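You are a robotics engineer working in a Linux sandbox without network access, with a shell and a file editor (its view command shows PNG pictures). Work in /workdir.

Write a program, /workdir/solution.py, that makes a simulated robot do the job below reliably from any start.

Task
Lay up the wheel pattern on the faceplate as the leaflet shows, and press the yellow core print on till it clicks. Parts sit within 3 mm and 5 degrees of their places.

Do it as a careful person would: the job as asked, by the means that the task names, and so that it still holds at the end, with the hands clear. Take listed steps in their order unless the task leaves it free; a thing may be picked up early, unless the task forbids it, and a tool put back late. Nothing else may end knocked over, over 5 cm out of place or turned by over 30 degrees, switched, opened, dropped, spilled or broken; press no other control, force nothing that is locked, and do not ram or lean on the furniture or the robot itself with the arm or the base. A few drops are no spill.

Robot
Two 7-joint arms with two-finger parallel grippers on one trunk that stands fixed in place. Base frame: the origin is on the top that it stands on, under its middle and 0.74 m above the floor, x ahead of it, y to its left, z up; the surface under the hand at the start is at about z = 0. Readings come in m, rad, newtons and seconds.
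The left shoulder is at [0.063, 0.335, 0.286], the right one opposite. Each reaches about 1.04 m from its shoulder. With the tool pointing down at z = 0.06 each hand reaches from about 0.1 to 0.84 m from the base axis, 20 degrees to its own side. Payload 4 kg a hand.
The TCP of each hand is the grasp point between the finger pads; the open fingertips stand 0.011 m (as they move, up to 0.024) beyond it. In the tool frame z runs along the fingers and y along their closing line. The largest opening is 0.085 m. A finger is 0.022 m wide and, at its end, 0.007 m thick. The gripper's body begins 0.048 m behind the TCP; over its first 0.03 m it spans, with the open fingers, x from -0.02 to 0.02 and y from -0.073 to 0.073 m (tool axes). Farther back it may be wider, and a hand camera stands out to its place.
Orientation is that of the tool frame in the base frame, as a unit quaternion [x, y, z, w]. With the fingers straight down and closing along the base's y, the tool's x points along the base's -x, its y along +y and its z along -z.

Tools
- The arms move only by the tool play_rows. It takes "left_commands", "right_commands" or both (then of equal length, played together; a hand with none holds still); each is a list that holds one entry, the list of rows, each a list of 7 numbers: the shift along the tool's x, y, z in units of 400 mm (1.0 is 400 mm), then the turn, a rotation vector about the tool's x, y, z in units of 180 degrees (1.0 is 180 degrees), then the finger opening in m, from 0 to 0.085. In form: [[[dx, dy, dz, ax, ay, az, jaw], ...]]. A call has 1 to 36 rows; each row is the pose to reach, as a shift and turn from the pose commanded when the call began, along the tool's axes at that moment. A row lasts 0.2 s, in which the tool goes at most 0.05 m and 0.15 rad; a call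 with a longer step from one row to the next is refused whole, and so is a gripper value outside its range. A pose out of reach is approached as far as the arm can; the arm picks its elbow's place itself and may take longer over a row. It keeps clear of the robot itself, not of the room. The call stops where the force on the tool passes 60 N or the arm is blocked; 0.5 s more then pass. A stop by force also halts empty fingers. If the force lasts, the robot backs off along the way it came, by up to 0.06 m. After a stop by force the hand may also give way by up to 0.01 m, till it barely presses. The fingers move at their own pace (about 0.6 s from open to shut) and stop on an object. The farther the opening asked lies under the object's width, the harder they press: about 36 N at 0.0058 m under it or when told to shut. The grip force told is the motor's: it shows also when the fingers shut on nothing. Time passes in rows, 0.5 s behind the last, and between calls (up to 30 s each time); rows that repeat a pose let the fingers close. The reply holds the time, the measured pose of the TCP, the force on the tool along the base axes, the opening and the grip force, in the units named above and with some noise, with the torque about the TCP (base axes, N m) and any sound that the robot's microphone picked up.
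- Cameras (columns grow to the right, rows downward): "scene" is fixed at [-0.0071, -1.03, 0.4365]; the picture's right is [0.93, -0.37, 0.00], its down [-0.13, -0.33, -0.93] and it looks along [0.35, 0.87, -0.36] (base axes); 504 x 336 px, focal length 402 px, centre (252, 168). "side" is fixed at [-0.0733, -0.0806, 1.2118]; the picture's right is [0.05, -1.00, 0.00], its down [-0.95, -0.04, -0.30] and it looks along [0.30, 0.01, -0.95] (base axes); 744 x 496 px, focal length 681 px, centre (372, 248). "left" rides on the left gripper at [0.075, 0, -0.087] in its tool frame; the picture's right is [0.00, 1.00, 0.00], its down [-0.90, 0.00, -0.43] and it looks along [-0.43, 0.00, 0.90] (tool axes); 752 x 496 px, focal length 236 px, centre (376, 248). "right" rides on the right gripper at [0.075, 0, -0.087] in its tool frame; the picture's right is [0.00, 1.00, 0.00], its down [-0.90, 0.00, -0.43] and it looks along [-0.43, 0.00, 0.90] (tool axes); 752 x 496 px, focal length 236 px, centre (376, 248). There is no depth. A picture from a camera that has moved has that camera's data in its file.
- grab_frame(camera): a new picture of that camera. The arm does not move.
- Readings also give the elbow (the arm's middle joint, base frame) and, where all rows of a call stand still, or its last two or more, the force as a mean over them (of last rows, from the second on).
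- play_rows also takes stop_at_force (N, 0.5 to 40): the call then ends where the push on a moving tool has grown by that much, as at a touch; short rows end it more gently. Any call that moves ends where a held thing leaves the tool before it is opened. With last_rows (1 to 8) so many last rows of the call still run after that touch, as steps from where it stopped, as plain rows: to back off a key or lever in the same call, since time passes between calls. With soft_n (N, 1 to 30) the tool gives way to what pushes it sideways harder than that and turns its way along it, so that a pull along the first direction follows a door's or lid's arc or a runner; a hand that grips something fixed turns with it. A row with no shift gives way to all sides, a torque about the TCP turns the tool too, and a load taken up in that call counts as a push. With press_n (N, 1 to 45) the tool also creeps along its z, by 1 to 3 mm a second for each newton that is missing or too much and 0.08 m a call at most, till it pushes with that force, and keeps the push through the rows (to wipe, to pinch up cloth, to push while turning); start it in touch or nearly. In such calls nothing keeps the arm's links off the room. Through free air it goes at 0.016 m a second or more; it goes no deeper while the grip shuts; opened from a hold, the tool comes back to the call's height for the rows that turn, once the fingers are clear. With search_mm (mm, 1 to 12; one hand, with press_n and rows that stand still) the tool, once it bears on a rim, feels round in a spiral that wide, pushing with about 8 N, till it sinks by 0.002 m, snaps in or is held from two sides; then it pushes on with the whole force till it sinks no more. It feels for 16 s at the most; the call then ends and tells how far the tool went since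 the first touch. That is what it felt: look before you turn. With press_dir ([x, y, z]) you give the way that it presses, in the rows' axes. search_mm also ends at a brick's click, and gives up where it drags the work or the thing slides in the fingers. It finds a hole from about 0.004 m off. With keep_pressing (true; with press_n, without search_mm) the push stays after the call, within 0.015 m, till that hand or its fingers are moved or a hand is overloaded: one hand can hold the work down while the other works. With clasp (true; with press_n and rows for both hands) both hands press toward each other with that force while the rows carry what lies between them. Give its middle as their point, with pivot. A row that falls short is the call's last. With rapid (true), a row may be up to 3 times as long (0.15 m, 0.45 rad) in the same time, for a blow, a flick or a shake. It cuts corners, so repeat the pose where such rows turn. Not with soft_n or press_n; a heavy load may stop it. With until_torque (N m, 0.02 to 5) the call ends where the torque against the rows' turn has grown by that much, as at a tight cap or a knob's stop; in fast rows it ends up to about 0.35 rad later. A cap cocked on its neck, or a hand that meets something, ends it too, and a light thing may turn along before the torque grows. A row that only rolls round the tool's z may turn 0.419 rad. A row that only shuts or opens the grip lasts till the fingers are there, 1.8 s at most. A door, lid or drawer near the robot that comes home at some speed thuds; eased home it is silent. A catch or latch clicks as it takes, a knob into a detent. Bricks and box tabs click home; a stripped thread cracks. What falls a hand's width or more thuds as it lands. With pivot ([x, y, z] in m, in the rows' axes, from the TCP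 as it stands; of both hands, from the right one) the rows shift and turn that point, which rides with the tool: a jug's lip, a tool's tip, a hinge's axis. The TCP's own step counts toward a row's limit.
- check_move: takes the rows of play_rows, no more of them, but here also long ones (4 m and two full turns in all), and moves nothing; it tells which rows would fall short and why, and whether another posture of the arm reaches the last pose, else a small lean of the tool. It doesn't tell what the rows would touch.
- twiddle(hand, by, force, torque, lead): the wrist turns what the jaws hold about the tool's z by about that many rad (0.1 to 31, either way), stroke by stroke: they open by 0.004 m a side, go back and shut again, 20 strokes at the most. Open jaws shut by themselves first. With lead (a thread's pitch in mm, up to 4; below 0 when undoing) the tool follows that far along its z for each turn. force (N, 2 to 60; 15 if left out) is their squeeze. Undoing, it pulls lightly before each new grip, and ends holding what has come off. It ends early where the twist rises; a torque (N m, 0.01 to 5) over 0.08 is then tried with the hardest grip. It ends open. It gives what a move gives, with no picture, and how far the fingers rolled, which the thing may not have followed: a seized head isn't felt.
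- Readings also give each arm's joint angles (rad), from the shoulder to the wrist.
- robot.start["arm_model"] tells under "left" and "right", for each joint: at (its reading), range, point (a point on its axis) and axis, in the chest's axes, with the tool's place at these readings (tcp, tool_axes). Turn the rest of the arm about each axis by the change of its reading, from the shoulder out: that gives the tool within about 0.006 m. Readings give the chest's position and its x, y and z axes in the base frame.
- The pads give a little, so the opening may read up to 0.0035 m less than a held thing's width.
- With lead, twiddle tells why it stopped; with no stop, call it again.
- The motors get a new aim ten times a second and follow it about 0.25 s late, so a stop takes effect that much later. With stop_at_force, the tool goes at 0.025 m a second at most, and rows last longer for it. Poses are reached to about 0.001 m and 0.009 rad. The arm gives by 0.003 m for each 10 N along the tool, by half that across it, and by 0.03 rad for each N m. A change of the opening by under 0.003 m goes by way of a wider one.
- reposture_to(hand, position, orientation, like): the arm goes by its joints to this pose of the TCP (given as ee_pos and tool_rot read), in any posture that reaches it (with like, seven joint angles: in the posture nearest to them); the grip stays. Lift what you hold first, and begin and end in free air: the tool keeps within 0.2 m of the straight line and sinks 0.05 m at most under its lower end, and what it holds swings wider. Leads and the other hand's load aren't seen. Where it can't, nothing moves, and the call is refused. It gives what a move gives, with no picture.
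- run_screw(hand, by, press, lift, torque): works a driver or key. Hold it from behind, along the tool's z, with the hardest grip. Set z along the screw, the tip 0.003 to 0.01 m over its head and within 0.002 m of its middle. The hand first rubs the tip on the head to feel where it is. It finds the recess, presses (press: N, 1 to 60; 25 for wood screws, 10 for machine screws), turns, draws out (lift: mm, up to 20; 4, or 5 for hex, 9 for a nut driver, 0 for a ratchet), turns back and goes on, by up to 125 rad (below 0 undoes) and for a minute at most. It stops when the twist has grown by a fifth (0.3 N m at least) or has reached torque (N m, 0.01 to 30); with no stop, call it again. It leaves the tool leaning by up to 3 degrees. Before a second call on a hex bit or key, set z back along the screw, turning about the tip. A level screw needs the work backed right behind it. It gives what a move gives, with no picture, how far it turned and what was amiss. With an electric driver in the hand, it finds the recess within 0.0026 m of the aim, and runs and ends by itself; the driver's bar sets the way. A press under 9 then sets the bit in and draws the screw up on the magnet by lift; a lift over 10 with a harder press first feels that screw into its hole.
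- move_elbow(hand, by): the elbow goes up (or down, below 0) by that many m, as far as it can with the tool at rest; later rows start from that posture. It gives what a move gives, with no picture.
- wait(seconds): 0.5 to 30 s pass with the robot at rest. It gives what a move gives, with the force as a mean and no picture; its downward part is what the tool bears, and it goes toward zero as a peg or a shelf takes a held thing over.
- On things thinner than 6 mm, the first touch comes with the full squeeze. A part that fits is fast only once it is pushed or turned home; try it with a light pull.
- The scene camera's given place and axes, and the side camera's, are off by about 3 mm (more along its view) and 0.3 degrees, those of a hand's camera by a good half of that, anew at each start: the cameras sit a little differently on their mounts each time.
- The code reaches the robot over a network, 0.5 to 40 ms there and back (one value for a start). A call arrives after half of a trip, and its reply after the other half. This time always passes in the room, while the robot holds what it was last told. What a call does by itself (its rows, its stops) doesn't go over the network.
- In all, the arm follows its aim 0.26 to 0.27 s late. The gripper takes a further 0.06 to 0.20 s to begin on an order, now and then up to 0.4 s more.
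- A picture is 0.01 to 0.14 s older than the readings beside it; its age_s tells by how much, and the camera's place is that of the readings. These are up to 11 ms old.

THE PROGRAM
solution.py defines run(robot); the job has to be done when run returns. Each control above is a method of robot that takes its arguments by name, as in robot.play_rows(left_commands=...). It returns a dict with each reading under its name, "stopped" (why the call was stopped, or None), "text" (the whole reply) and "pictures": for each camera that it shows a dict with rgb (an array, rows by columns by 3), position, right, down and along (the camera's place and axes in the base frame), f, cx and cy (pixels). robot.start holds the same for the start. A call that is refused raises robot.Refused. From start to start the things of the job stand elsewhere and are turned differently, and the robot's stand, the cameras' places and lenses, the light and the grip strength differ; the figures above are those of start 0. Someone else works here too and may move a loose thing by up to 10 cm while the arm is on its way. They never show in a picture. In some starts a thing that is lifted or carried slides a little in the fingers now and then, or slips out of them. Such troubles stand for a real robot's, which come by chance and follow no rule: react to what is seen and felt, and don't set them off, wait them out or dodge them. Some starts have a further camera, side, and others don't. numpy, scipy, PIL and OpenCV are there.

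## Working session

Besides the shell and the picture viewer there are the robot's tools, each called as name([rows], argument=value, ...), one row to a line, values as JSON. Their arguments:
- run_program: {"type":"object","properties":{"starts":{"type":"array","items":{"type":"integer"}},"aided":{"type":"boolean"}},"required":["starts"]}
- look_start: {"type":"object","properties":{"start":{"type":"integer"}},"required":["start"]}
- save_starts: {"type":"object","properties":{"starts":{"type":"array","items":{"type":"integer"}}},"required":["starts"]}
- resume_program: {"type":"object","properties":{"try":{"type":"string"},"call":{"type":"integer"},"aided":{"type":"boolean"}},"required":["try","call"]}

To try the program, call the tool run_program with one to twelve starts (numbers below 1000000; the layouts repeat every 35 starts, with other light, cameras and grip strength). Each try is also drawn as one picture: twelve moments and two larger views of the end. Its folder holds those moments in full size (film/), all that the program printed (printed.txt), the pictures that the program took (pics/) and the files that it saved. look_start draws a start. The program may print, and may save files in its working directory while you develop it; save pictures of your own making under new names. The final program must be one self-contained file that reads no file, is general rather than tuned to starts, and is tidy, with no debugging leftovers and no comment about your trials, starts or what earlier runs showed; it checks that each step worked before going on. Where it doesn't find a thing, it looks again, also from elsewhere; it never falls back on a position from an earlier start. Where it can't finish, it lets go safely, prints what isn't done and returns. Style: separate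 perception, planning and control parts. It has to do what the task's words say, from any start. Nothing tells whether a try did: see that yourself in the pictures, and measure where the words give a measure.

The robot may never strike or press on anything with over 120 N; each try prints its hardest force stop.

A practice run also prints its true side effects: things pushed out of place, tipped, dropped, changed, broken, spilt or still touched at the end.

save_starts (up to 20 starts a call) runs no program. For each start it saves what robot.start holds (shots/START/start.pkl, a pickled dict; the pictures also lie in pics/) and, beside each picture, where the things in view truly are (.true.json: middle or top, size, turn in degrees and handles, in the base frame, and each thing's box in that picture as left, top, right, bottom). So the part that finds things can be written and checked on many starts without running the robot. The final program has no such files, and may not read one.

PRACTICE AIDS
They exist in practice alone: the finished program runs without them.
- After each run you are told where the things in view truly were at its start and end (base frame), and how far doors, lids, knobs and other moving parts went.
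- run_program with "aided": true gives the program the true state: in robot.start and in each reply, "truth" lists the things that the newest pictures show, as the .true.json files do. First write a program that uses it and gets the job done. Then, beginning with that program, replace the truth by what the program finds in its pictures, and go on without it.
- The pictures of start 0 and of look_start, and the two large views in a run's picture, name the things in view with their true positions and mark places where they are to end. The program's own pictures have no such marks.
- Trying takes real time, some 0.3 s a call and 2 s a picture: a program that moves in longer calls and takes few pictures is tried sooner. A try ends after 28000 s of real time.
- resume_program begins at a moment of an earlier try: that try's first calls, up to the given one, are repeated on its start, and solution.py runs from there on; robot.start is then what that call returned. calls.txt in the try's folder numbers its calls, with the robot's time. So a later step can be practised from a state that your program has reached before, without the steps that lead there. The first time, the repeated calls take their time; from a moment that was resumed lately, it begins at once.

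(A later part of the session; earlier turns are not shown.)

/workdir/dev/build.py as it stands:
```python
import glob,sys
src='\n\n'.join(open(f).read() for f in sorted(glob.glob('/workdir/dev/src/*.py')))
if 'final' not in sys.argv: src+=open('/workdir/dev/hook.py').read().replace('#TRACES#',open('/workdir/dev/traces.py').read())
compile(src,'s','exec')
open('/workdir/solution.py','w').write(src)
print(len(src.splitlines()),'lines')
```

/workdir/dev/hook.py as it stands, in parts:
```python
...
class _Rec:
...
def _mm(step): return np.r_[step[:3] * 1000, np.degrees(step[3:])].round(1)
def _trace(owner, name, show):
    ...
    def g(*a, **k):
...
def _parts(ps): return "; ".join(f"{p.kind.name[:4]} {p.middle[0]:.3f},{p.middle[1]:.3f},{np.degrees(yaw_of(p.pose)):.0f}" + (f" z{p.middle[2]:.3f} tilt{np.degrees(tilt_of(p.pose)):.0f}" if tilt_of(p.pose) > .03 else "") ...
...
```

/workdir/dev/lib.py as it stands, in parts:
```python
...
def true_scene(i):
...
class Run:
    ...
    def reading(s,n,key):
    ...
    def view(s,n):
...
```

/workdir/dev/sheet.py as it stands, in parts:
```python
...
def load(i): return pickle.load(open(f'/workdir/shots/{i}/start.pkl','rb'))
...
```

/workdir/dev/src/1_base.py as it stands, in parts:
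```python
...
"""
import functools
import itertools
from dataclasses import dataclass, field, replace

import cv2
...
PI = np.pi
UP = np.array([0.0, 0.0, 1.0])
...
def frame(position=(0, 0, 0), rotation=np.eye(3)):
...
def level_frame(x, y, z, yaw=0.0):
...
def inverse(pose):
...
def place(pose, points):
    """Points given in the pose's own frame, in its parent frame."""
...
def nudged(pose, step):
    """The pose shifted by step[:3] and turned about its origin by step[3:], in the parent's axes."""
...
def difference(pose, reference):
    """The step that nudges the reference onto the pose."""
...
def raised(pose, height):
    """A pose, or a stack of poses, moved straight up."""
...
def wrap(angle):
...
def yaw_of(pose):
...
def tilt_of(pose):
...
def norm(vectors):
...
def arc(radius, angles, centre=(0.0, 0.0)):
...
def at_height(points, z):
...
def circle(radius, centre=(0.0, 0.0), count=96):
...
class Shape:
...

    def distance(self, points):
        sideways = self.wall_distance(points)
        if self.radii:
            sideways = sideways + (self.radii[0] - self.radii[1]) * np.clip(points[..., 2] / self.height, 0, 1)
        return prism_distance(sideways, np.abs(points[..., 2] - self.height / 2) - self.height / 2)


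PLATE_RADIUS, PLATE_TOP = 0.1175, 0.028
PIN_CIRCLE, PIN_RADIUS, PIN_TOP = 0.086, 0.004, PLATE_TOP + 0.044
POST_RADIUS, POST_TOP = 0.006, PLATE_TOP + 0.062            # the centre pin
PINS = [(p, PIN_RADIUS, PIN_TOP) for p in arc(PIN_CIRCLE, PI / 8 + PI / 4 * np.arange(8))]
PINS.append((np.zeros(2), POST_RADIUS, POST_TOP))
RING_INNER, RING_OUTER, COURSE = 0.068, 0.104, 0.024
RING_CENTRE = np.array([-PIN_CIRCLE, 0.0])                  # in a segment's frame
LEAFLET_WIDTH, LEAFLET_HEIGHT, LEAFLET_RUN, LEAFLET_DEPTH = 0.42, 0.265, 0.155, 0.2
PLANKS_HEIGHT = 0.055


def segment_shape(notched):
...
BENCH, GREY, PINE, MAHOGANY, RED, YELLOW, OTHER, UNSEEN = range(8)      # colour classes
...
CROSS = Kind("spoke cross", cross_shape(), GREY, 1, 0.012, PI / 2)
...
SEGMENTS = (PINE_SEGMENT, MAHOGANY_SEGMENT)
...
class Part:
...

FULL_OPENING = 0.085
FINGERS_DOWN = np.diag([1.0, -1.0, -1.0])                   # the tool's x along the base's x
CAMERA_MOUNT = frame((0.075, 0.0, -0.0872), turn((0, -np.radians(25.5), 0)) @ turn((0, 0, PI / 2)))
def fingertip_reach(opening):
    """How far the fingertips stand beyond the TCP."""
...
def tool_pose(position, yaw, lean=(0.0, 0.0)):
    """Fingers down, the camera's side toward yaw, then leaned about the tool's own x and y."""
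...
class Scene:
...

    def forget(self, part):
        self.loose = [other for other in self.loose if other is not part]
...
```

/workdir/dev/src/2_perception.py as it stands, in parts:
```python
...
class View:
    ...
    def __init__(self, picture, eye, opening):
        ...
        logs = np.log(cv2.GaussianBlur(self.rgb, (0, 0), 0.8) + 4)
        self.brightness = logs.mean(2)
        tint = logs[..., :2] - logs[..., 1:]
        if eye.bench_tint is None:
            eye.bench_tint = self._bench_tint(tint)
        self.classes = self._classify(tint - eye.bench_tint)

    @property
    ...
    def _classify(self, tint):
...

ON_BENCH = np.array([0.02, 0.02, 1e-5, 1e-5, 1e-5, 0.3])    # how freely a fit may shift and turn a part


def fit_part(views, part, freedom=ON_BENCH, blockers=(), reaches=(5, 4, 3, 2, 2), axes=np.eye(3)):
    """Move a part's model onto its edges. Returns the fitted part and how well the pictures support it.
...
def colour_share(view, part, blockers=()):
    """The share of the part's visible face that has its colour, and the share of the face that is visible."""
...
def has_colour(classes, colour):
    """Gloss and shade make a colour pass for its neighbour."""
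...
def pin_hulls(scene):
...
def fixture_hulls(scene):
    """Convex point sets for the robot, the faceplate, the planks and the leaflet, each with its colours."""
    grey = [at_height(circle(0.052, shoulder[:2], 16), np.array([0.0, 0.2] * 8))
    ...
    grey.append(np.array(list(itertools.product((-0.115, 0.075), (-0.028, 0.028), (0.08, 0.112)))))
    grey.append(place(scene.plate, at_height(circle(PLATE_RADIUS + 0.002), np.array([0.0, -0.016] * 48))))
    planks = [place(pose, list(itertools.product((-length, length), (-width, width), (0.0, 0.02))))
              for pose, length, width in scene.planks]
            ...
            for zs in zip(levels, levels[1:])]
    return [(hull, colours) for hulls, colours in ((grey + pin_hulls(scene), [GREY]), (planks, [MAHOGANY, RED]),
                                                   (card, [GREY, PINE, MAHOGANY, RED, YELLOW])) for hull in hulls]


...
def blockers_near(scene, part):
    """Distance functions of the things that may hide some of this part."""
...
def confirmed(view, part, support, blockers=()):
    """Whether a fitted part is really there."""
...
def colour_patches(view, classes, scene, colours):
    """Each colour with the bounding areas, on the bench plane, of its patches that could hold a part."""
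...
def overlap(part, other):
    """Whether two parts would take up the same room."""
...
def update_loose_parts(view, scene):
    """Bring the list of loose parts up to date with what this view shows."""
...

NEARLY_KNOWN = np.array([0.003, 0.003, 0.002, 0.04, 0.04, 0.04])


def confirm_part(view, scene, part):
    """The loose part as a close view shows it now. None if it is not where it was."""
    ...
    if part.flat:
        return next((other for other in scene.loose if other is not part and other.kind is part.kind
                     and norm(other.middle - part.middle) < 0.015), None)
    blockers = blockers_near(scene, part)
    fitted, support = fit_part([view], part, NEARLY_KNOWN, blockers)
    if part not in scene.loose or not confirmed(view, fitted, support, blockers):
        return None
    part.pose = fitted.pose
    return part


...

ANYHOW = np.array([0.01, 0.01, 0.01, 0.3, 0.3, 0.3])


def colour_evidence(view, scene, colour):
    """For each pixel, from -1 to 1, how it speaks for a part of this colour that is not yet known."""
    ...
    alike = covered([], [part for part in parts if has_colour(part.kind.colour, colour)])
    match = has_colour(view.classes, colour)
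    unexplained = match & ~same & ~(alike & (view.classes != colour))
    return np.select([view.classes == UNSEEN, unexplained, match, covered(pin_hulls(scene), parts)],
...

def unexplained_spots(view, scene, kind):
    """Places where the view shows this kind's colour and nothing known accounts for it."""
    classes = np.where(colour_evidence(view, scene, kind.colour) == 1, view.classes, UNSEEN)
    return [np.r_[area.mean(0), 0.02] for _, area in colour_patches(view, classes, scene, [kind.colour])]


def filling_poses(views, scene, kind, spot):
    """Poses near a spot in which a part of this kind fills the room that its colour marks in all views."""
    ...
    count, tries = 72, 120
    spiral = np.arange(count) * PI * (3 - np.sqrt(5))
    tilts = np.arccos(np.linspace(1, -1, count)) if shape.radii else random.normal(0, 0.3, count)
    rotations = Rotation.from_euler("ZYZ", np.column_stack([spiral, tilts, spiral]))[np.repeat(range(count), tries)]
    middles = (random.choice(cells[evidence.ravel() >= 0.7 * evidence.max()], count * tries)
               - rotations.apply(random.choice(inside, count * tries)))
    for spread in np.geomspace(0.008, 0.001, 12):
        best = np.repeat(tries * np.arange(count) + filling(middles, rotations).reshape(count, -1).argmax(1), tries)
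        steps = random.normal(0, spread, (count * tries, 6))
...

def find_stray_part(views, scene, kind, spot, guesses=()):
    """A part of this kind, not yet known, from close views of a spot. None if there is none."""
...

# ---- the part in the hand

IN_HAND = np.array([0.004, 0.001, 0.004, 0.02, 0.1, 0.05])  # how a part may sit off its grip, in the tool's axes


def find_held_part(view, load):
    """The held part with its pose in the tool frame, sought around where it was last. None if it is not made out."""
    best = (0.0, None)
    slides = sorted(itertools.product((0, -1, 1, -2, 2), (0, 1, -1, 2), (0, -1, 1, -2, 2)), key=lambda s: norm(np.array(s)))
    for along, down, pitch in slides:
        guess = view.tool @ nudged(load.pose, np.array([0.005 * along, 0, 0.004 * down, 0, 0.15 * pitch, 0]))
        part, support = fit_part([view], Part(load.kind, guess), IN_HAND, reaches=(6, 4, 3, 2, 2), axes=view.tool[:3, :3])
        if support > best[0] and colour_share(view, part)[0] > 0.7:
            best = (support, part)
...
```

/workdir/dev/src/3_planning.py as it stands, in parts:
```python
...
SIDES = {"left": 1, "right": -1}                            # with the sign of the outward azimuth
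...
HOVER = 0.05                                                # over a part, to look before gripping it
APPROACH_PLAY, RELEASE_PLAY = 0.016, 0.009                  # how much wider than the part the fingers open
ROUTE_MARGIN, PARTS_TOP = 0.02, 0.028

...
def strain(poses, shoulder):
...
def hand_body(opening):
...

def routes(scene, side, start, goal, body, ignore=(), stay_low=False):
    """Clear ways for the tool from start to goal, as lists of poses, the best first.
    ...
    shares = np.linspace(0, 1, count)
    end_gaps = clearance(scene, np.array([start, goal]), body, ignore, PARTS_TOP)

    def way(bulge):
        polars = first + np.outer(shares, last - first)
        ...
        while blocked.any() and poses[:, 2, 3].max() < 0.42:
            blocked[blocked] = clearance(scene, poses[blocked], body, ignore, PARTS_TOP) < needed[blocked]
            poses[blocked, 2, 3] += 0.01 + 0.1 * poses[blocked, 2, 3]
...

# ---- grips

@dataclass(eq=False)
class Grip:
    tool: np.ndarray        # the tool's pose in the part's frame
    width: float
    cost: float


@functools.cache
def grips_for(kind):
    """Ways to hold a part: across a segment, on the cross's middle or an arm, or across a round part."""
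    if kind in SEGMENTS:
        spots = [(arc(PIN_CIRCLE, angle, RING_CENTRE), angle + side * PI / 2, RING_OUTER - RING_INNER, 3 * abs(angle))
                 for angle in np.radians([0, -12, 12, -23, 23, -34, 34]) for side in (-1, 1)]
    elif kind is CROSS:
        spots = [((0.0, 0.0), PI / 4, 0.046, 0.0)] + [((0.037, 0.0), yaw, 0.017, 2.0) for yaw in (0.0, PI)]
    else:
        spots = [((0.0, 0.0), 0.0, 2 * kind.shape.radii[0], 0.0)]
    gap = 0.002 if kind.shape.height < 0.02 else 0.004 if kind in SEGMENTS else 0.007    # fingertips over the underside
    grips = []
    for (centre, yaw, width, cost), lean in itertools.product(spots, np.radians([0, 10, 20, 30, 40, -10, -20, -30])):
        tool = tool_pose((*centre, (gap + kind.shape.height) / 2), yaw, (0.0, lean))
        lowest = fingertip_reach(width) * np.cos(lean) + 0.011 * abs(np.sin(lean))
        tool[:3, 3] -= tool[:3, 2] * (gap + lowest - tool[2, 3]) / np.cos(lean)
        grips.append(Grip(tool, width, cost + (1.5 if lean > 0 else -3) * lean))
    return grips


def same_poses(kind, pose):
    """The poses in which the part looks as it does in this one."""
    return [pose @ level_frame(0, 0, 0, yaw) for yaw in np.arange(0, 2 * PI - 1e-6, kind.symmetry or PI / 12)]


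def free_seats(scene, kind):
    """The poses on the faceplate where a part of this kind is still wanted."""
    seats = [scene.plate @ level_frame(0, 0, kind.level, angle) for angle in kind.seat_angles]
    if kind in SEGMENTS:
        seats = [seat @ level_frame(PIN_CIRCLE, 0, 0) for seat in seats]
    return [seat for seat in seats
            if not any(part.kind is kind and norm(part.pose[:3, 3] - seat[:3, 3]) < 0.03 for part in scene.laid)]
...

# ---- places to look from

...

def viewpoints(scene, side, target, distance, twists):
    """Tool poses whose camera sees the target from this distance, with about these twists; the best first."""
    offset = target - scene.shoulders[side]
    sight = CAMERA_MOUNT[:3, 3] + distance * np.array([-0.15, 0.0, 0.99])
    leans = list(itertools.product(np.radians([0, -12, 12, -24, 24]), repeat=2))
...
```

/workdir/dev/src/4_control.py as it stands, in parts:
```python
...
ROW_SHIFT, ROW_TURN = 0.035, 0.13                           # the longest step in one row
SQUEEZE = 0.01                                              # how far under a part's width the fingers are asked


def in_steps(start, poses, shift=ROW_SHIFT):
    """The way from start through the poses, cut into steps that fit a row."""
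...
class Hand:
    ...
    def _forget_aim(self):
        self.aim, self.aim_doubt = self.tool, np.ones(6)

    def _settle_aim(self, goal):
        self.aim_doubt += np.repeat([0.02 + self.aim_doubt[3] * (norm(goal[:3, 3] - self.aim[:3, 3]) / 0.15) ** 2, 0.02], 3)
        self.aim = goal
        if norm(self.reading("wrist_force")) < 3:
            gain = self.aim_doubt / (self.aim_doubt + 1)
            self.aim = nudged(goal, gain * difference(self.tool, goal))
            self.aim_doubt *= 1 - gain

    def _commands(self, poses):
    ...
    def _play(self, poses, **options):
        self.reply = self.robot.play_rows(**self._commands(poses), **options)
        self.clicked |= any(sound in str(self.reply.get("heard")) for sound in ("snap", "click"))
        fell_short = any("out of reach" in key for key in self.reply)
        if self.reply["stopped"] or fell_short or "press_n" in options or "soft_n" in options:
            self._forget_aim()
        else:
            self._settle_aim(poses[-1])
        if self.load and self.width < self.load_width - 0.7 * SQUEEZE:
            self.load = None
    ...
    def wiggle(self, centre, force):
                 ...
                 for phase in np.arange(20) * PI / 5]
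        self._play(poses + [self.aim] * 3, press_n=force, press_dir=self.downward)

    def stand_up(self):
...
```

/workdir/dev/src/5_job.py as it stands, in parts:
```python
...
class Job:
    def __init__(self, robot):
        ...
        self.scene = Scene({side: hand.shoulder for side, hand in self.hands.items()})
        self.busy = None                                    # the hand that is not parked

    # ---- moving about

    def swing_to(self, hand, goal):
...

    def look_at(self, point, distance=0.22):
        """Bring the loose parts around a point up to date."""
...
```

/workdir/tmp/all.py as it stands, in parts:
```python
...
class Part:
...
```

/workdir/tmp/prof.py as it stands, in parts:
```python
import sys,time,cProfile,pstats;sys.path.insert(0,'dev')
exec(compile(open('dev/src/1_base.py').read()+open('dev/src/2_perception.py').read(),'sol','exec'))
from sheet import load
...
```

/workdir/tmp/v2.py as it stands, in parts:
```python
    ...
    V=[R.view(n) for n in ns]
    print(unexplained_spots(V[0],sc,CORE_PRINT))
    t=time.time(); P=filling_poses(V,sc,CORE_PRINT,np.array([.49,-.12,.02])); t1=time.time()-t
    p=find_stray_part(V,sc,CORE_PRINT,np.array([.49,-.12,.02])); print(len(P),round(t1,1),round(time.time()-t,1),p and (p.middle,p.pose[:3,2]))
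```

```bash
cd /workdir; cp -r dev/src tmp/src_before_rewrite; python - <<'EOF'
def edit(path, pairs):
    s=open(path).read()
    for a,b in pairs:
        assert s.count(a)==1,(path,a,s.count(a))
        s=s.replace(a,b)
    open(path,'w').write(s)

edit('dev/src/1_base.py',[
('import functools\nimport itertools\n','import functools\nimport itertools\nfrom collections import Counter\n'),
('''    def distance(self, points):
        return self.kind.shape.distance(place(inverse(self.pose), points))
''','''    def distance(self, points):
        return self.kind.shape.distance(place(inverse(self.pose), points))

    def same_poses(self):
        """The poses in which the part would look as it does now."""
        shape, step = self.kind.shape, self.kind.symmetry or PI / 12
        ways_up = [self.pose] + [self.pose @ shape.flip] * bool(shape.reversible and tilt_of(self.pose) > PI / 4)
        return [pose @ level_frame(0, 0, 0, yaw) for pose in ways_up for yaw in np.arange(0, 2 * PI - 1e-6, step)]

    def same_pose_nearest(self, reference):
        pose = min(self.same_poses(), key=lambda pose: norm(difference(pose, reference)[3:]))
        return pose if self.kind.symmetry else pose @ level_frame(0, 0, 0, yaw_of(inverse(pose) @ reference))

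    def lies_at(self, pose):
        """Whether the part has this pose, as far as pictures can tell."""
        error = difference(self.same_pose_nearest(pose), pose)
        return norm(error[:2]) < 0.003 and abs(error[2]) < 0.0045 and norm(error[3:]) < 0.07
'''),
('''    def forget(self, part):''','''    def loose_of(self, kind):
        return [part for part in self.loose if part.kind is kind]

    def forget(self, part):'''),
])

edit('dev/src/2_perception.py',[
("        self.brightness = logs.mean(2)\n",""),
("        self.classes = self._classify(tint - eye.bench_tint)\n",
 "        self.classes = self._classify(tint - eye.bench_tint)\n"
 "        brightness = logs.mean(2)\n"
 "        self.pale = brightness > np.median(np.r_[brightness[self.classes == BENCH], 0]) + 0.3\n"),
("""    grey.append(place(scene.plate, at_height(circle(PLATE_RADIUS + 0.002), np.array([0.0, -0.016] * 48))))
""","""    plate = [place(scene.plate, at_height(circle(PLATE_RADIUS + 0.002), np.array([0.0, -0.016] * 48)))]
"""),
("""    return [(hull, colours) for hulls, colours in ((grey + pin_hulls(scene), [GREY]), (planks, [MAHOGANY, RED]),
                                                   (card, [GREY, PINE, MAHOGANY, RED, YELLOW])) for hull in hulls]
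""","""    groups = ((grey + pin_hulls(scene), [GREY]), (plate, []), (planks, [MAHOGANY, RED]),
              (card, [GREY, PINE, MAHOGANY, RED, YELLOW]))
    return [(hull, colours) for hulls, colours in groups for hull in hulls]
"""),
('"""Convex point sets for the robot, the faceplate, the planks and the leaflet, each with its colours."""',
 '"""Convex point sets for the robot, faceplate, planks and leaflet, each with the part colours that it shows."""'),
("    match = has_colour(view.classes, colour)\n","    match = has_colour(view.classes, colour) & ~(view.pale & (colour == GREY))\n"),
("""    spiral = np.arange(count) * PI * (3 - np.sqrt(5))
    tilts = np.arccos(np.linspace(1, -1, count)) if shape.radii else random.normal(0, 0.3, count)
    rotations = Rotation.from_euler("ZYZ", np.column_stack([spiral, tilts, spiral]))[np.repeat(range(count), tries)]
""","""    spiral = np.arange(count) * PI * (3 - np.sqrt(5))
    if shape.radii:
        rotations = Rotation.from_euler("ZY", np.column_stack([spiral, np.arccos(np.linspace(1, -1, count))]))
    else:
        rotations = Rotation.from_euler("ZYX", np.column_stack([spiral, random.normal(0, 0.25, (count, 2))]))
    rotations = rotations[np.repeat(range(count), tries)]
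"""),
("""        return next((other for other in scene.loose if other is not part and other.kind is part.kind
                     and norm(other.middle - part.middle) < 0.015), None)
    blockers = blockers_near(scene, part)
    fitted, support = fit_part([view], part, NEARLY_KNOWN, blockers)
    if part not in scene.loose or not confirmed(view, fitted, support, blockers):
        return None
    part.pose = fitted.pose
    return part
""","""        return next((other for other in scene.loose_of(part.kind)
                     if other is not part and norm(other.middle - part.middle) < 0.015), None)
    blockers = blockers_near(scene, part)
    share, seen = colour_share(view, part, blockers)
    return part if part in scene.loose and (seen < 0.2 or share > 0.7) else None


def confirm_seat(view, kind, seat):
    \"\"\"Whether the view shows a part of this kind lying on this seat.\"\"\"
    part, support = fit_part([view], Part(kind, seat), ON_SEAT)
    return support > 0.65 and part.lies_at(seat)
"""),
("""NEARLY_KNOWN = np.array([0.003, 0.003, 0.002, 0.04, 0.04, 0.04])


""",""),
("""ON_BENCH = np.array([0.02, 0.02, 1e-5, 1e-5, 1e-5, 0.3])    # how freely a fit may shift and turn a part
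""","""# How freely a fit may shift and turn a part
ON_BENCH = np.array([0.02, 0.02, 1e-5, 1e-5, 1e-5, 0.3])
ON_SEAT = np.array([0.002, 0.002, 0.003, 0.04, 0.04, 0.04])
IN_HAND = np.array([0.004, 0.001, 0.004, 0.02, 0.1, 0.05])  # in the tool's axes
ANYHOW = np.array([0.01, 0.01, 0.01, 0.3, 0.3, 0.3])
"""),
("""ANYHOW = np.array([0.01, 0.01, 0.01, 0.3, 0.3, 0.3])


def colour_evidence""","""def colour_evidence"""),
("""IN_HAND = np.array([0.004, 0.001, 0.004, 0.02, 0.1, 0.05])  # how a part may sit off its grip, in the tool's axes


""",""),
("""    slides = sorted(itertools.product((0, -1, 1, -2, 2), (0, 1, -1, 2), (0, -1, 1, -2, 2)), key=lambda s: norm(np.array(s)))
    for along, down, pitch in slides:
        guess = view.tool @ nudged(load.pose, np.array([0.005 * along, 0, 0.004 * down, 0, 0.15 * pitch, 0]))
        part, support = fit_part([view], Part(load.kind, guess), IN_HAND, reaches=(6, 4, 3, 2, 2), axes=view.tool[:3, :3])
""","""    slides = np.array(list(itertools.product((0, -1, 1, -2, 2), (0, 1, -1, 2), (0, -1, 1, -2, 2))))
    for along, down, pitch in sorted(slides, key=norm):
        guess = view.tool @ nudged(load.pose, np.array([0.005 * along, 0, 0.004 * down, 0, 0.15 * pitch, 0]))
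        part, support = fit_part([view], Part(load.kind, guess), IN_HAND, (), (6, 4, 3, 2, 2), view.tool[:3, :3])
"""),
])

s=open('dev/src/3_planning.py').read()
a=s.index('# ---- grips')
s=s[:a]+'''# ---- grips

@dataclass(eq=False)
class Grip:
    tool: np.ndarray        # the tool's pose in the part's frame
    width: float
    cost: float
    steep: bool             # only for standing up a part that lies on its side


@functools.cache
def grips_for(kind):
    """Ways to hold a part: across a segment, on the cross's middle or an arm, or across a round part."""
    shape, leans = kind.shape, [0, 10, 20, 30, 40, -10, -20, -30]
    if kind in SEGMENTS:
        spots = [(arc(PIN_CIRCLE, angle, RING_CENTRE), angle + side * PI / 2, RING_OUTER - RING_INNER, 3 * abs(angle))
                 for angle in np.radians([0, -12, 12, -23, 23, -34, 34]) for side in (-1, 1)]
    elif kind is CROSS:
        spots = [((0.0, 0.0), PI / 4, 0.046, 0.0)] + [((0.037, 0.0), yaw, 0.017, 2.0) for yaw in (0.0, PI)]
    else:
        spots, leans = [((0.0, 0.0), 0.0, 2 * shape.radii[0], 0.0)], leans + [55, 70]
    gap = 0.002 if shape.height < 0.02 else 0.004 if kind in SEGMENTS else 0.007        # fingertips over the underside
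    grips = []
    for (centre, yaw, width, cost), lean in itertools.product(spots, np.radians(leans)):
        tips = gap + FINGER_WIDTH / 2 * abs(np.sin(lean))
        beyond = max(((gap + shape.height) / 2 - tips) / np.cos(lean), 0.005)           # how far they pass the centre
        tool = tool_pose((*centre, tips + beyond * np.cos(lean)), yaw, (0.0, lean))
        grips.append(Grip(tool @ frame((0, 0, beyond - fingertip_reach(width))), width, cost, lean > PI / 4))
    return grips


def backed_off(tools, distance):
    """Tool poses, one or a stack, moved as nearly upward as they can go between the fingers' faces."""
    across = tools[..., :3, 1]
    way = UP - across * across[..., 2:]
    moved = tools.copy()
    moved[..., :3, 3] += distance * way / np.maximum(norm(way), 1e-6)[..., None]
    return moved


def free_seats(scene, kind):
    """The poses on the faceplate where a part of this kind is still wanted."""
    seats = [scene.plate @ level_frame(0, 0, kind.level, angle) for angle in kind.seat_angles]
    if kind in SEGMENTS:
        seats = [seat @ level_frame(PIN_CIRCLE, 0, 0) for seat in seats]
    return [seat for seat in seats
            if not any(part.kind is kind and norm(part.pose[:3, 3] - seat[:3, 3]) < 0.03 for part in scene.laid)]


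@dataclass(eq=False)
class Stance:
    """A hand at a part, about to grip it or to let it go."""
    side: str
    grip: Grip
    part: Part
    pose: np.ndarray        # the part's
    opening: float
    cost: float = 0.0

    @property
    def tool(self):
        return self.pose @ self.grip.tool

    @property
    def hold(self):
        return self.side, self.grip


def workable(scene, stances):
    """The stances that are in reach and clear of the scene, with their costs."""
    kept = []
    for (side, opening, part), group in itertools.groupby(stances, lambda s: (s.side, s.opening, s.part)):
        group = list(group)
        tools = np.array([stance.tool for stance in group])
        costs = sum(strain(raised(tools, height), scene.shoulders[side]) for height in (0.0, HOVER)) / 2
        costs += np.arccos(np.clip(-tools[:, 2, 2], -1, 1)) * np.where(tools[:, 2, 0] > 0, 0.75, 1.5)
        costs += np.where(np.abs(tools[:, 2, 1]) < 0.7, 2 * np.abs(tools[:, 2, 1]), np.inf)
        for distance, least, weight, floor in ((0.0, 0.0015, 0.0, -0.0005), (0.008, 0.003, 3.0, -0.01),
                                               (0.025, 0.003, 0.0, -0.01), (HOVER, 0.003, 3.0, -0.01)):
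            live = np.isfinite(costs)
            gaps = clearance(scene, backed_off(tools[live], distance), hand_body(opening), [part], floor)
            costs[live] += np.where(gaps > least, weight * np.exp(-np.abs(gaps) / 0.004), np.inf)
        kept += [replace(stance, cost=cost) for stance, cost in zip(group, costs) if np.isfinite(cost)]
    return kept


def stances_at(scene, part, poses, holds):
    """Workable stances at a part in any of these poses, for these pairs of side and grip."""
    poses = [same for pose in poses for same in Part(part.kind, pose).same_poses()]
    for play in FINGER_PLAYS:
        stances = workable(scene, [Stance(side, grip, part, pose, grip.width + play)
                                   for side, grip in holds for pose in poses])
        if stances:
            break
    return stances


def holds_of(stances):
    return list(dict.fromkeys(stance.hold for stance in stances))


def pair_up(picks, puts, reluctance):
    """Transfers as (cost, pick, put), each with one hand and one grip, the cheapest first."""
    by_hold = {}
    for put in puts:
        by_hold.setdefault(put.hold, []).append(put)
    pairs = [(pick.cost + put.cost + pick.grip.cost + reluctance(pick.hold)
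              + 0.04 * abs(wrap(yaw_of(put.tool) - yaw_of(pick.tool))), pick, put)
             for pick in picks for put in by_hold.get(pick.hold, ())]
    return sorted(pairs, key=lambda pair: pair[0])


def resting_poses(scene, part):
    """Free places on the bench where a part can wait for another grip, the roomiest for both arms first."""
    spots = at_height(np.mgrid[0.15:0.65:0.04, -0.6:0.61:0.04].reshape(2, -1).T, 0.012)
    room = np.minimum(scene.distance(spots, [part]), 0.07)
    stretch = np.max([np.abs(norm(spots[:, :2] - shoulder[:2]) - 0.45) for shoulder in scene.shoulders.values()], 0)
    for spot in spots[np.argsort(stretch - 5 * room)]:
        for yaw in np.arange(0, part.kind.symmetry or 1e-3, PI / 6):
            pose = level_frame(spot[0], spot[1], 0.0, yaw)
            if scene.distance(place(pose, part.kind.shape.corners), [part]).min() > 0.025:
                yield pose


def transfers(scene, parts, reluctance):
    """Ways to bring one of these like parts nearer its seat, as chains of stances, the best first.

    A chain is a pick and a put on the seat or, where no grip suits both, a pick and a put
    on the bench, followed by the pick and put that will finish it. reluctance gives the
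    extra cost of a pair of side and grip.
    """
    kind = parts[0].kind
    holds = list(itertools.product(SIDES, grips_for(kind)))
    picks = [stance for part in parts for stance in stances_at(scene, part, [part.pose], holds)]
    carried = parts[0] if len(parts) == 1 else Part(kind, scene.plate)
    seats = stances_at(scene, carried, free_seats(scene, kind), [hold for hold in holds if not hold[1].steep])
    direct = pair_up(picks, seats, reluctance)
    yield from (pair[1:] for pair in direct if pair[0] < 4.5)
    chains = [(cost - 2.5, pick, put) for cost, pick, put in direct if cost >= 4.5]
    for part in parts if seats else ():
        own = [pick for pick in picks if pick.part is part]
        for pose in itertools.islice(resting_poses(scene, part), 60 if own else 0):
            puts = stances_at(scene, part, [pose], holds_of(own))
            onward = pair_up(stances_at(scene, part, [pose], holds_of(seats)) if puts else [], seats, reluctance)
            chains += [(first[0] + second[0], *first[1:], *second[1:])
                       for first in pair_up(own, puts, reluctance)[:6] for second in onward[:6]]
    yield from (chain[1:] for chain in sorted(chains, key=lambda chain: chain[0]))


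def spare_puts(scene, part, hold):
    """Stances in which a hand can leave the part that it holds on the bench."""
    for pose in itertools.islice(resting_poses(scene, part), 200):
        yield from sorted(stances_at(scene, part, [pose], [hold]), key=lambda put: put.cost)[:1]


'''+s[s.index('# ---- places to look from'):]
open('dev/src/3_planning.py','w').write(s)
edit('dev/src/3_planning.py',[
("APPROACH_PLAY, RELEASE_PLAY = 0.016, 0.009                  # how much wider than the part the fingers open\n",
 "FINGER_PLAYS = (0.016, 0.008)                               # how much wider than a part they open, if there is room\n"),
("def routes(scene, side, start, goal, body, ignore=(), stay_low=False):","def routes(scene, side, start, goal, body, stay_low=False):"),
("body, ignore, PARTS_TOP)\n\n","body, floor=PARTS_TOP)\n\n"),
("body, ignore, PARTS_TOP) < needed","body, floor=PARTS_TOP) < needed"),
('''def viewpoints(scene, side, target, distance, twists):
    """Tool poses whose camera sees the target from this distance, with about these twists; the best first."""
''','''def viewpoints(scene, side, target, distance, twists, aside=0.0):
    """Tool poses with about these twists whose camera sees the target from this distance, the best first.

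    aside puts the target to one side of the picture, as a share of the distance.
    """
'''),
("np.array([-0.15, 0.0, 0.99])","np.array([-0.15, aside, 0.99])"),
])
edit('dev/src/1_base.py',[("FULL_OPENING = 0.085\n","FULL_OPENING, FINGER_WIDTH = 0.085, 0.022\n")])
EOF
sed -n 1,12p dev/src/3_planning.py
```

```text
# ======================================================================================
# Planning
# ======================================================================================

SIDES = {"left": 1, "right": -1}                            # with the sign of the outward azimuth
WRIST = np.array([0.0, 0.0, -0.31])                         # the wrist's centre in the tool frame
WRIST_NEAREST, WRIST_FARTHEST = 0.255, 0.715                # from the shoulder
TWIST_LIMIT, AZIMUTH_LIMIT = np.radians(150), np.radians(125)
HOVER = 0.05                                                # over a part, to look before gripping it
FINGER_PLAYS = (0.016, 0.008)                               # how much wider than a part they open, if there is room
ROUTE_MARGIN, PARTS_TOP = 0.02, 0.028
```

```bash
cd /workdir; python - <<'EOF'
def edit(path, pairs):
    s=open(path).read()
    for a,b in pairs:
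        assert s.count(a)==1,(path,a,s.count(a))
        s=s.replace(a,b)
    open(path,'w').write(s)

s=open('dev/src/2_perception.py').read()
a=s.index('def find_stray_part'); b=s.index('# ---- the part in the hand')
s=s[:a]+'''def stray_guesses(views, scene, colour, spot):
    """Parts of this colour, of all kinds that are still to be laid, in the poses that their colour suggests."""
    for kind in LEAFLET_ORDER:
        for pose in filling_poses(views, scene, kind, spot) if kind.colour == colour and scene.still_to_lay(kind) else ():
            yield Part(kind, pose)
            if not (kind.shape.reversible or kind.shape.radii):
                yield Part(kind, pose @ kind.shape.flip)


def find_stray_part(views, scene, colour, spot, guesses=()):
    """A part of this colour, not yet known, from close views of a spot. None if there is none."""
    best, best_support = None, 0.7
    for guess in itertools.chain(guesses, stray_guesses(views, scene, colour, spot)):
        blockers = blockers_near(scene, guess)
        part, support = fit_part(views, guess, ANYHOW, blockers, (6, 5, 4, 3, 2, 2))
        if (support > best_support and not any(overlap(part, other) for other in scene.loose + scene.laid)
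                and np.mean([colour_share(view, part, blockers)[0] for view in views]) > 0.7):
            best, best_support = part, support
        if best_support > 0.9:
            break
    if best is None:
        return None
    shape = best.kind.shape
    if shape.reversible and tilt_of(best.pose) > PI / 2:
        best.pose = best.pose @ shape.flip
    if tilt_of(best.pose) < 0.05 and abs(best.middle[2] - shape.middle[2]) < 0.003:
        return fit_part(views, Part(best.kind, level_frame(*best.pose[:2, 3], 0.0, yaw_of(best.pose))))[0]
    return best


'''+s[b:]
open('dev/src/2_perception.py','w').write(s)
edit('dev/src/2_perception.py',[
('''def unexplained_spots(view, scene, kind):
    """Places where the view shows this kind's colour and nothing known accounts for it."""
    classes = np.where(colour_evidence(view, scene, kind.colour) == 1, view.classes, UNSEEN)
    return [np.r_[area.mean(0), 0.02] for _, area in colour_patches(view, classes, scene, [kind.colour])]
''','''def unexplained_spots(view, scene, colour):
    """Places where the view shows this colour and nothing known accounts for it, the nearest first."""
    classes = np.where(colour_evidence(view, scene, colour) == 1, view.classes, UNSEEN)
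    spots = [np.r_[area.mean(0), 0.02] for _, area in colour_patches(view, classes, scene, [colour])]
    return sorted(spots, key=lambda spot: norm(spot - view.position))
''')])

edit('dev/src/4_control.py',[
('''    @property
    def shoulder(self):''','''    @property
    def force(self):
        return self.reading("mean force" if f"{self.side}_mean force" in self.reply else "wrist_force")

    @property
    def shoulder(self):'''),
('''        self.aim, self.aim_doubt = self.tool, np.ones(6)
''','''        self.aim, self.aim_doubt = self.tool, np.full(6, 1 + norm(self.force) ** 2)
'''),
('''        self.aim_doubt += np.repeat([0.02 + self.aim_doubt[3] * (norm(goal[:3, 3] - self.aim[:3, 3]) / 0.15) ** 2, 0.02], 3)
        self.aim = goal
        if norm(self.reading("wrist_force")) < 3:
            gain = self.aim_doubt / (self.aim_doubt + 1)
            self.aim = nudged(goal, gain * difference(self.tool, goal))
            self.aim_doubt *= 1 - gain
''','''        self.aim_doubt[:3] += self.aim_doubt[3] * (norm(goal[:3, 3] - self.aim[:3, 3]) / 0.15) ** 2
        self.aim_doubt += 0.02
        self.aim, surprise = goal, difference(self.tool, goal)
        if norm(self.force) > 3:
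            return
        gain = self.aim_doubt / (self.aim_doubt + 1)
        self.aim, self.aim_doubt = nudged(goal, gain * surprise), self.aim_doubt * (1 - gain)
        if norm(surprise[:3]) > 0.0035:
            self._forget_aim()
'''),
('''        self.clicked |= any(sound in str(self.reply.get("heard")) for sound in ("snap", "click"))
        fell_short = any("out of reach" in key for key in self.reply)
        if self.reply["stopped"] or fell_short or "press_n" in options or "soft_n" in options:
            self._forget_aim()
        else:
            self._settle_aim(poses[-1])
''','''        heard = str(self.reply.get("heard"))
        self.clicked = (self.clicked or "snap" in heard or "click" in heard) and "pop" not in heard
        fell_short = any("out of reach" in key for key in self.reply)
        if self.reply["stopped"] or fell_short or "press_n" in options:
            self._forget_aim()
        elif poses[-1] is not self.aim:
            self._settle_aim(poses[-1])
'''),
('''    @property
    def downward(self):
        return (-self.aim[2, :3]).tolist()

    def feel_for_pins(self):
        """Spiral under a light push until the held part's bore takes its pin, then follow it down."""
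        self._play([self.aim] * 3, press_n=5, press_dir=self.downward, search_mm=4)

    def wiggle(self, centre, force):
''','''    def _press(self, poses, force, **options):
        self._play(poses, press_n=force, press_dir=(-self.aim[2, :3]).tolist(), **options)

    def slide_down(self, depth):
        """Push down lightly, giving way sideways, until the tool has sunk this far or sinks no more."""
        floor, height = self.tool[2, 3] - depth, np.inf
        while floor + 0.001 < self.tool[2, 3] < height - 0.001:
            height = self.tool[2, 3]
            self._press([self.aim] * min(int((height - floor) / 0.0018) + 3, ROWS_PER_CALL), LIGHT_PUSH, soft_n=1.5)

    def press_home(self, force):
        self._press([self.aim] * 6, force)

    def feel_for_pins(self):
        """Spiral under a light push until the held part's bore takes its pin, then follow it down."""
        self._press([self.aim] * 3, LIGHT_PUSH, search_mm=4)

    def wiggle(self, centre):
'''),
('''        self._play(poses + [self.aim] * 3, press_n=force, press_dir=self.downward)
''','''        self._press(poses + [self.aim] * 3, LIGHT_PUSH)

    def ease_off(self):
        """Step back from whatever pushes on the tool, until it hardly bears."""
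        for _ in range(6):
            if norm(self.force) < 2:
                break
            self._play([frame(GIVE * self.force) @ self.aim] * 4)
        self._forget_aim()
'''),
('''SQUEEZE = 0.01                                              # how far under a part's width the fingers are asked
''','''SQUEEZE = 0.01                                              # how far under a part's width the fingers are asked
LIGHT_PUSH = 5                                              # newtons
GIVE = 0.0005                                               # metres for each newton, a little under the arm's own
'''),
])

s=open('dev/src/5_job.py').read()
a=s.index('    def look_at(self')
s=s[:a]+'''    def sides(self):
        return sorted(SIDES, key=lambda side: self.hands[side] is not self.busy)

    def view_of(self, point):
        """A view of the bench around a point; None if neither hand gets there."""
        for side in self.sides():
            poses = viewpoints(self.scene, side, np.r_[point[:2], 0.02], 0.26, np.radians([0, 45, -45, 90, -90]))
            view = poses and self.look_from(self.use(side), poses)
            if view:
                return view
        return None

    def inspect(self, colour, spot, guesses=()):
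        """Look from three sides for a part that is not yet known and may lie any way up."""
        for side in self.sides():
            plans = [viewpoints(self.scene, side, np.r_[spot[:2], 0.04], 0.21, np.radians(twists), aside)
                     for twists, aside in INSPECTION]
            if sum(map(bool, plans)) > 1:
                views = [view for poses in plans if (view := self.look_from(self.use(side), poses))]
                if len(views) > 1:
                    return find_stray_part(views, self.scene, colour, spot, guesses)
        return None

    def search(self, kind):
        """Look about until one more part of this kind is known: where one was lost, then everywhere."""
        scene, tried = self.scene, []
        known = len(scene.loose_of(kind))
        lookalikes = [part.middle for part in scene.loose if part.kind is not kind and part.kind.colour == kind.colour]
        close = map(self.view_of, self.lost_at + lookalikes)
        wide = (self.look_from(self.use(side), [station(scene, side, outward, twist)])
                for twist, side, outward in itertools.product((0.0, 1.5, -1.5), self.sides(), SURVEY))
        for view in filter(None, itertools.chain(close, wide)):
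            spots = [spot for spot in unexplained_spots(view, scene, kind.colour)
                     if all(norm(spot - other) > 0.03 for other in tried)][:2]
            tried += spots
            part = next(filter(None, (self.inspect(kind.colour, spot) for spot in spots)), None)
            if part:
                scene.loose.append(part)
            update_loose_parts(view, scene)
            if len(scene.loose_of(kind)) > known:
                return

    # ---- one transfer

    def choose(self, kind):
        """The best transfer that the arms say they can do. Parts that lie askew come first."""
        verdicts, parts, busy = {}, self.scene.loose_of(kind), self.busy

        def reluctance(hold):
            return 0.7 * self.setbacks[hold] + 0.1 * (self.hands[hold[0]] is not busy)

        def reachable(stance):
            if stance not in verdicts:
                verdicts[stance] = self.checked_route(self.use(stance.side), raised(stance.tool, 2 * HOVER),
                                                      hand_body(stance.opening), then=[stance.tool]) is not None
            return verdicts[stance]

        for group in filter(None, [*([part] for part in parts if not part.flat), [part for part in parts if part.flat]]):
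            verdicts.clear()
            for chain in transfers(self.scene, group, reluctance):
                if all(verdicts.get(stance, True) for stance in chain) and all(map(reachable, chain[::-1])):
                    return chain
                if len(verdicts) > 60:
                    break
        return None

    def lose_track(self, part):
        self.scene.forget(part)
        self.lost_at.append(part.middle)

    def pick_up(self, hand, pick):
        """Grip the part after a last look at it, and lift it. False if it is not in the hand."""
        hand.set_opening(pick.opening)
        if not self.travel(hand, backed_off(pick.tool, HOVER)):
            self.setbacks[pick.hold] += 1
            return False
        part = confirm_part(hand.look(), self.scene, pick.part)
        if part is None:
            self.lose_track(pick.part)
            return False
        pick = replace(pick, part=part, pose=part.same_pose_nearest(pick.pose))
        if not workable(self.scene, [pick]):
            return False
        hand.move([backed_off(pick.tool, HOVER - 0.005)], 0.015)
        self.scene.forget(part)
        if hand.move([pick.tool], 0.005, stop_at_force=6) and hand.grip(part.kind, pick.grip):
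            hand.rise(HOVER if part.flat else CLEAR_OF_PINS)
            return True
        hand.set_opening(pick.opening)
        hand.move([backed_off(hand.aim, HOVER)], 0.01)
        self.lose_track(part)
        self.setbacks[pick.hold] += 1
        return False

    def carry(self, hand, goal):
        """Take the loaded hand to a pose, keeping low. False if there is no way or it was stopped."""
        body = body_holding(round(hand.load_width, 3), hand.load.kind, hand.load.pose)
        way = self.checked_route(hand, goal, body, stay_low=True)
        return way is not None and hand.move(way, 0.03)

    def thread(self, hand, goal, pin_height):
        """Lower the held part over its pins until the tool is at the goal. True once the part is home."""
        def height():
            return hand.tool[2, 3] - goal[2, 3]

        engaged = pin_height - 0.0055
        hand.move([raised(goal, pin_height + OVER_PINS), raised(goal, pin_height + 0.005)], 0.01)
        hand.clicked = False
        hand.move([raised(goal, pin_height - 0.008)], 0.0012, stop_at_force=3)
        if engaged < height() < pin_height - 0.002:
            hand.slide_down(0.003)
        if height() > engaged:
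            hand.feel_for_pins()
        if height() > engaged:
            return False
        hand.slide_down(height())
        if height() > NEARLY_HOME:
            hand.wiggle((hand.tool @ hand.load.pose)[:3, 3])
            hand.slide_down(height())
        if hand.load.kind is not CORE_PRINT:
            return height() < NEARLY_HOME
        for force in CLICK_FORCES:
            if not hand.clicked and height() < 2 * NEARLY_HOME:
                hand.press_home(force)
        return hand.clicked

    def seat(self, hand, put):
        """Carry the held part to its seat, lay it there and check it. False if it is still in the hand."""
        kind = put.part.kind
        seat = hand.eye.plate @ inverse(self.scene.plate) @ put.pose
        pin_height = (PIN_TOP if kind in SEGMENTS else POST_TOP) - seat[2, 3]
        for _ in range(3):
            if not self.carry(hand, raised(seat @ put.grip.tool, pin_height + OVER_PINS)):
                return False
            load = find_held_part(hand.look(), hand.load)
            if load is None:
                return False
            hand.load, goal = load, seat @ inverse(load.pose)
            if norm(difference(goal, put.tool)[3:5]) > 0.12 or not hand.can_follow([raised(goal, pin_height), goal]):
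                return False
            home = self.thread(hand, goal, pin_height)
            hand.ease_off()
            if home:
                break
            hand.move([raised(hand.aim, goal[2, 3] + pin_height + OVER_PINS - hand.aim[2, 3])], 0.005)
        else:
            return False
        if kind in SEGMENTS:
            hand.move([frame(0.0015 * seat[:3, 0]) @ hand.aim])     # outward, to leave room for its neighbours
        hand.let_go(put.opening)
        hand.rise(pin_height + 0.015)
        self.check_seat(hand, Part(kind, put.pose), seat)
        return True

    def check_seat(self, hand, part, seat):
        """Enter a part that was felt to go home as laid, unless the pictures show it elsewhere."""
        fast = hand.clicked or part.kind is not CORE_PRINT
        if not confirm_seat(hand.look(), part.kind, seat):
            found = self.inspect(part.kind.colour, part.middle, [Part(part.kind, seat)])
            if found and found.kind is part.kind and not found.lies_at(seat):
                part, fast = found, False
        (self.scene.laid if fast else self.scene.loose).append(part)

    def set_down(self, hand, hold, puts=()):
        """Put the held part on the bench: as planned if that can be reached, else on any free place."""
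        kind = hand.load.kind
        spare = spare_puts(self.scene, Part(kind, hand.tool @ hand.load.pose), hold)
        for put in itertools.islice(itertools.chain(puts, spare), 20):
            if self.carry(hand, raised(put.tool, HOVER)):
                hand.move([raised(put.tool, -0.008)], 0.004, stop_at_force=4)
                hand.ease_off()
                hand.let_go(put.opening)
                hand.rise(HOVER)
                self.scene.loose.append(Part(kind, put.pose))
                return
        raise Unfinished(f"there is no place to put the {kind.name} down")

    def transfer(self, pick, put, *onward):
        hand = self.use(pick.side)
        try:
            if not self.pick_up(hand, pick):
                return
            if onward:
                self.set_down(hand, pick.hold, [put])
            elif not self.seat(hand, put):
                self.setbacks[pick.hold] += 1
                self.set_down(hand, pick.hold)
        except Slipped:
            self.lost_at.append(hand.tool[:3, 3])
            hand.rise(HOVER)

    # ---- the whole job

    def lay(self, kind):
        """Lay all parts of one kind."""
        for _ in range(4 * kind.count + 8):
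            wanted, known = self.scene.still_to_lay(kind), len(self.scene.loose_of(kind))
            if not wanted:
                return
            if not known or self.lost_at and known < wanted:
                self.search(kind)
            self.lost_at = []
            if not self.scene.loose_of(kind):
                raise Unfinished(f"no {kind.name} is to be seen")
            chain = self.choose(kind)
            if chain:
                self.transfer(*chain)
            else:
                for part in self.scene.loose_of(kind):
                    self.lose_track(part)
        if self.scene.still_to_lay(kind):
            raise Unfinished(f"the {kind.name} could not be gripped and laid")

    def stand_clear(self):
        """Lower whatever is still held until it rests, let go, and park the arm."""
        hand = self.busy
        if hand and hand.load:
            hand.load = None
            hand.move([raised(hand.aim, -hand.aim[2, 3])], 0.004, stop_at_force=4)
            hand.let_go(hand.load_width + FINGER_PLAYS[0])
            hand.rise(CLEAR_OF_PINS)
        if hand:
            self.park(hand)

    def run(self):
        try:
            self.survey()
            for kind in LEAFLET_ORDER:
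                self.lay(kind)
        except (Unfinished, self.robot.Refused) as trouble:
            left = [f"{count} x {kind.name}" for kind in LEAFLET_ORDER if (count := self.scene.still_to_lay(kind))]
            print(f"Not done: {trouble}. Still to lay: {', '.join(left)}.")
        self.stand_clear()


def run(robot):
    Job(robot).run()
'''
open('dev/src/5_job.py','w').write(s)
edit('dev/src/5_job.py',[
("ON_SEAT = np.array([0.002, 0.002, 0.003, 0.04, 0.04, 0.04])\n",
'''INSPECTION = (((0, 30, -30), 0.55), ((0, 30, -30), -0.55), ((90, -90, 60, -60), 0.55))      # twists, aside
OVER_PINS = 0.025                                           # where a carried part is looked at
CLEAR_OF_PINS = 0.08                                        # a lift that takes a part off any pin
NEARLY_HOME = 0.0035
CLICK_FORCES = (18, 35)
'''),
("        self.busy = None                                    # the hand that is not parked\n",
"""        self.busy = None                                    # the hand that is not parked
        self.lost_at = []                                   # where parts were last before they went missing
        self.setbacks = Counter()                           # failed transfers, for each pair of side and grip
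"""),
])
EOF
cat > dev/traces.py <<'EOF'
_G = globals()
_trace(_G, "find_fixtures", lambda r, v, s: (r, s.wall, None if s.plate is None else s.plate[:3, 3], None if s.leaflet is None else s.leaflet[:2, 3], [(p[:2, 3], round(a, 2), round(b, 2)) for p, a, b in s.planks]))
_trace(_G, "calibrate", lambda r, e, v, p: (round(r, 2), e.plate[:3, 3], np.degrees(yaw_of(e.plate)).round(2), _mm(difference(e.mount, CAMERA_MOUNT))))
_trace(_G, "update_loose_parts", lambda r, v, s: _parts(s.loose))
_trace(Job, "choose", lambda r, j, k: (k.name, r and [(s.side, round(s.cost, 1), s.tool[:3, 3].round(3), np.degrees(to_polar(s.tool, j.scene.shoulders[s.side])[2:5]).round()) for s in r], r and round(r[0].grip.cost, 1)))
_trace(Job, "pick_up", lambda r, *a: r)
_trace(Job, "seat", lambda r, *a: r)
_trace(Job, "thread", lambda r, j, h, g, p: (r, "height", round((h.tool[2, 3] - g[2, 3]) * 1000, 1), "off", _mm(difference(h.tool, g))))
_trace(Job, "set_down", lambda r, *a: "done")
_trace(Job, "search", lambda r, j, k: (k.name, _parts(j.scene.loose_of(k))))
_trace(_G, "unexplained_spots", lambda r, *a: [s[:2].round(3) for s in r])
_trace(_G, "find_stray_part", lambda r, v, s, c, spot, *a: (spot[:2].round(3), len(v), r and (_parts([r]), "support", round(fit_part(v, r, ANYHOW, blockers_near(s, r), (2,))[1], 2))))
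_trace(_G, "confirm_seat", lambda r, v, k, s: (r, k.name) + (lambda f: ("support", round(f[1], 2), _mm(difference(f[0].pose, s))))(fit_part([v], Part(k, s), ON_SEAT)))
_trace(_G, "find_held_part", lambda r, v, l: "NOT MADE OUT" if r is None else _mm(difference(r.pose, l.pose)))
EOF
cat > dev/t_plan.py <<'EOF'
from lib import *
for i in map(int,sys.argv[1:]) if sys.argv[1:] else range(25):
    sc=true_scene(i);side=None;t0=time.time();out=[]
    for kind in LEAFLET_ORDER:
        while sc.still_to_lay(kind):
            ch=next(transfers(sc,sc.loose_of(kind),lambda h:.1*(h[0]!=side)),None)
            if ch is None: out.append(kind.name[:4]+' NONE');sc.laid.append(Part(kind,free_seats(sc,kind)[0]));continue
            pick,put=ch[:2];side=pick.side
            body=body_holding(pick.grip.width,kind,inverse(pick.grip.tool))
            sc.loose.remove(pick.part)
            r=next(routes(sc,side,raised(pick.tool,HOVER),raised(put.tool,HOVER if len(ch)>2 else (PIN_TOP if kind in SEGMENTS else POST_TOP)+.025-put.pose[2,3]),body,True),None)
            lean=np.degrees(yaw_and_lean(pick.tool)[1][1]); c=pick.cost+put.cost+pick.grip.cost
            o=(f" L{lean:.0f}" if abs(lean)>1 else '')+(' NOROUTE' if r is None else f" h{max(p[2,3] for p in r):.2f}" if max(p[2,3] for p in r)>.17 else '')+(' tight' if min(pick.opening,put.opening)-pick.grip.width<.01 else '')
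            if o or c>1.6 or len(ch)>2: out.append(f"{kind.name[:4]}:{side[0]}{'*' if len(ch)>2 else ''} {c:.1f}"+o)
            (sc.loose if len(ch)>2 else sc.laid).append(Part(kind,put.pose))
    print(i,round(time.time()-t0),' | '.join(out),flush=True)
EOF
sed -i 's/unexplained_spots(V\[0\],sc,CORE_PRINT)/unexplained_spots(V[0],sc,YELLOW)/; s/find_stray_part(V,sc,CORE_PRINT/find_stray_part(V,sc,YELLOW/' tmp/v2.py; python tmp/v2.py; cd dev; timeout 560 python t_plan.py
```

```text
11
[array([ 0.5065, -0.1218,  0.02  ])]
72 1.3 3.7 (array([ 0.502 , -0.1279,  0.0159]), array([-0.8558, -0.5059, -0.1076]))
[array([ 0.5082, -0.1214,  0.02  ])]
72 1.2 2.9 (array([ 0.5019, -0.1279,  0.0159]), array([-0.8564, -0.5049, -0.1081]))
[array([ 0.5065, -0.1218,  0.02  ])]
72 1.1 7.8 (array([ 0.5014, -0.1281,  0.0155]), array([-0.8613, -0.5059, -0.047 ]))
0 19 maho:l 1.0 L10 | maho:r 1.1 L10
1 17 maho:r 1.1 L-10 | maho:r 1.6 L-20
2 20 low :l 1.2 L10 | spok:l 1.2 L-10 | maho:r 1.6
3 20 low :l 1.5 L30 | spok:l 0.5 h0.18 | tall:l 0.9 L10
4 18 pine:l 2.3 L30
5 18 pine:r 1.6 | maho:r 1.6 L-20
6 13 pine:l 1.1 L-10 | pine:l 1.4 L-10 | pine:l 3.5 L-30 | spok:l 1.4 L20 | maho:l 2.4 L-30 | maho:r 2.3 L10 h0.32
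7 20 pine:r 2.2 L30 | tall:l 1.4 L30
8 21 pine:l 1.0 L10 | tall:r 1.0 L-10
9 21 maho:l 1.3 L10 | maho:r 2.1
10 16 low :l 1.7 L40 | pine:r 2.1 h0.19 | maho:r 1.3 L-10
11 20 core:l 0.9 L10
12 18 pine:l 1.7 L-20 | maho:l 2.9 L20
13 18 pine:r 1.2 L10
14 14 maho:r 1.6 L-20
15 18 pine:r 2.3 L-20 | maho:r 1.0 L10
16 21 pine:l 1.2 L-10
17 19 spok:l 1.1 L-10 | maho:l 2.7
18 19 pine:r 1.4 L20
19 20 core:r 1.2 L-10 h0.19
20 21 core:r 1.1 L20 h0.19
21 19 pine:r 1.3 L20 | maho:r 3.9
22 23 
23 22 pine:r 1.1 L10 | maho:r 1.0 L10 | maho:l 1.1 L10
24 27 pine:l 1.1 L10 | pine:l 7.3 L40 | maho:l 1.3 L10
```

```bash
cd /workdir; wc -l dev/src/*.py; python dev/build.py; python -m pyflakes solution.py 2>&1 | head; tail -5 dev/src/5_job.py
```

```text
  353 dev/src/1_base.py
  629 dev/src/2_perception.py
  293 dev/src/3_planning.py
  183 dev/src/4_control.py
  331 dev/src/5_job.py
 1789 total
1867 lines
python3.13: No module named pyflakes
        self.stand_clear()


def run(robot):
    Job(robot).run()
```

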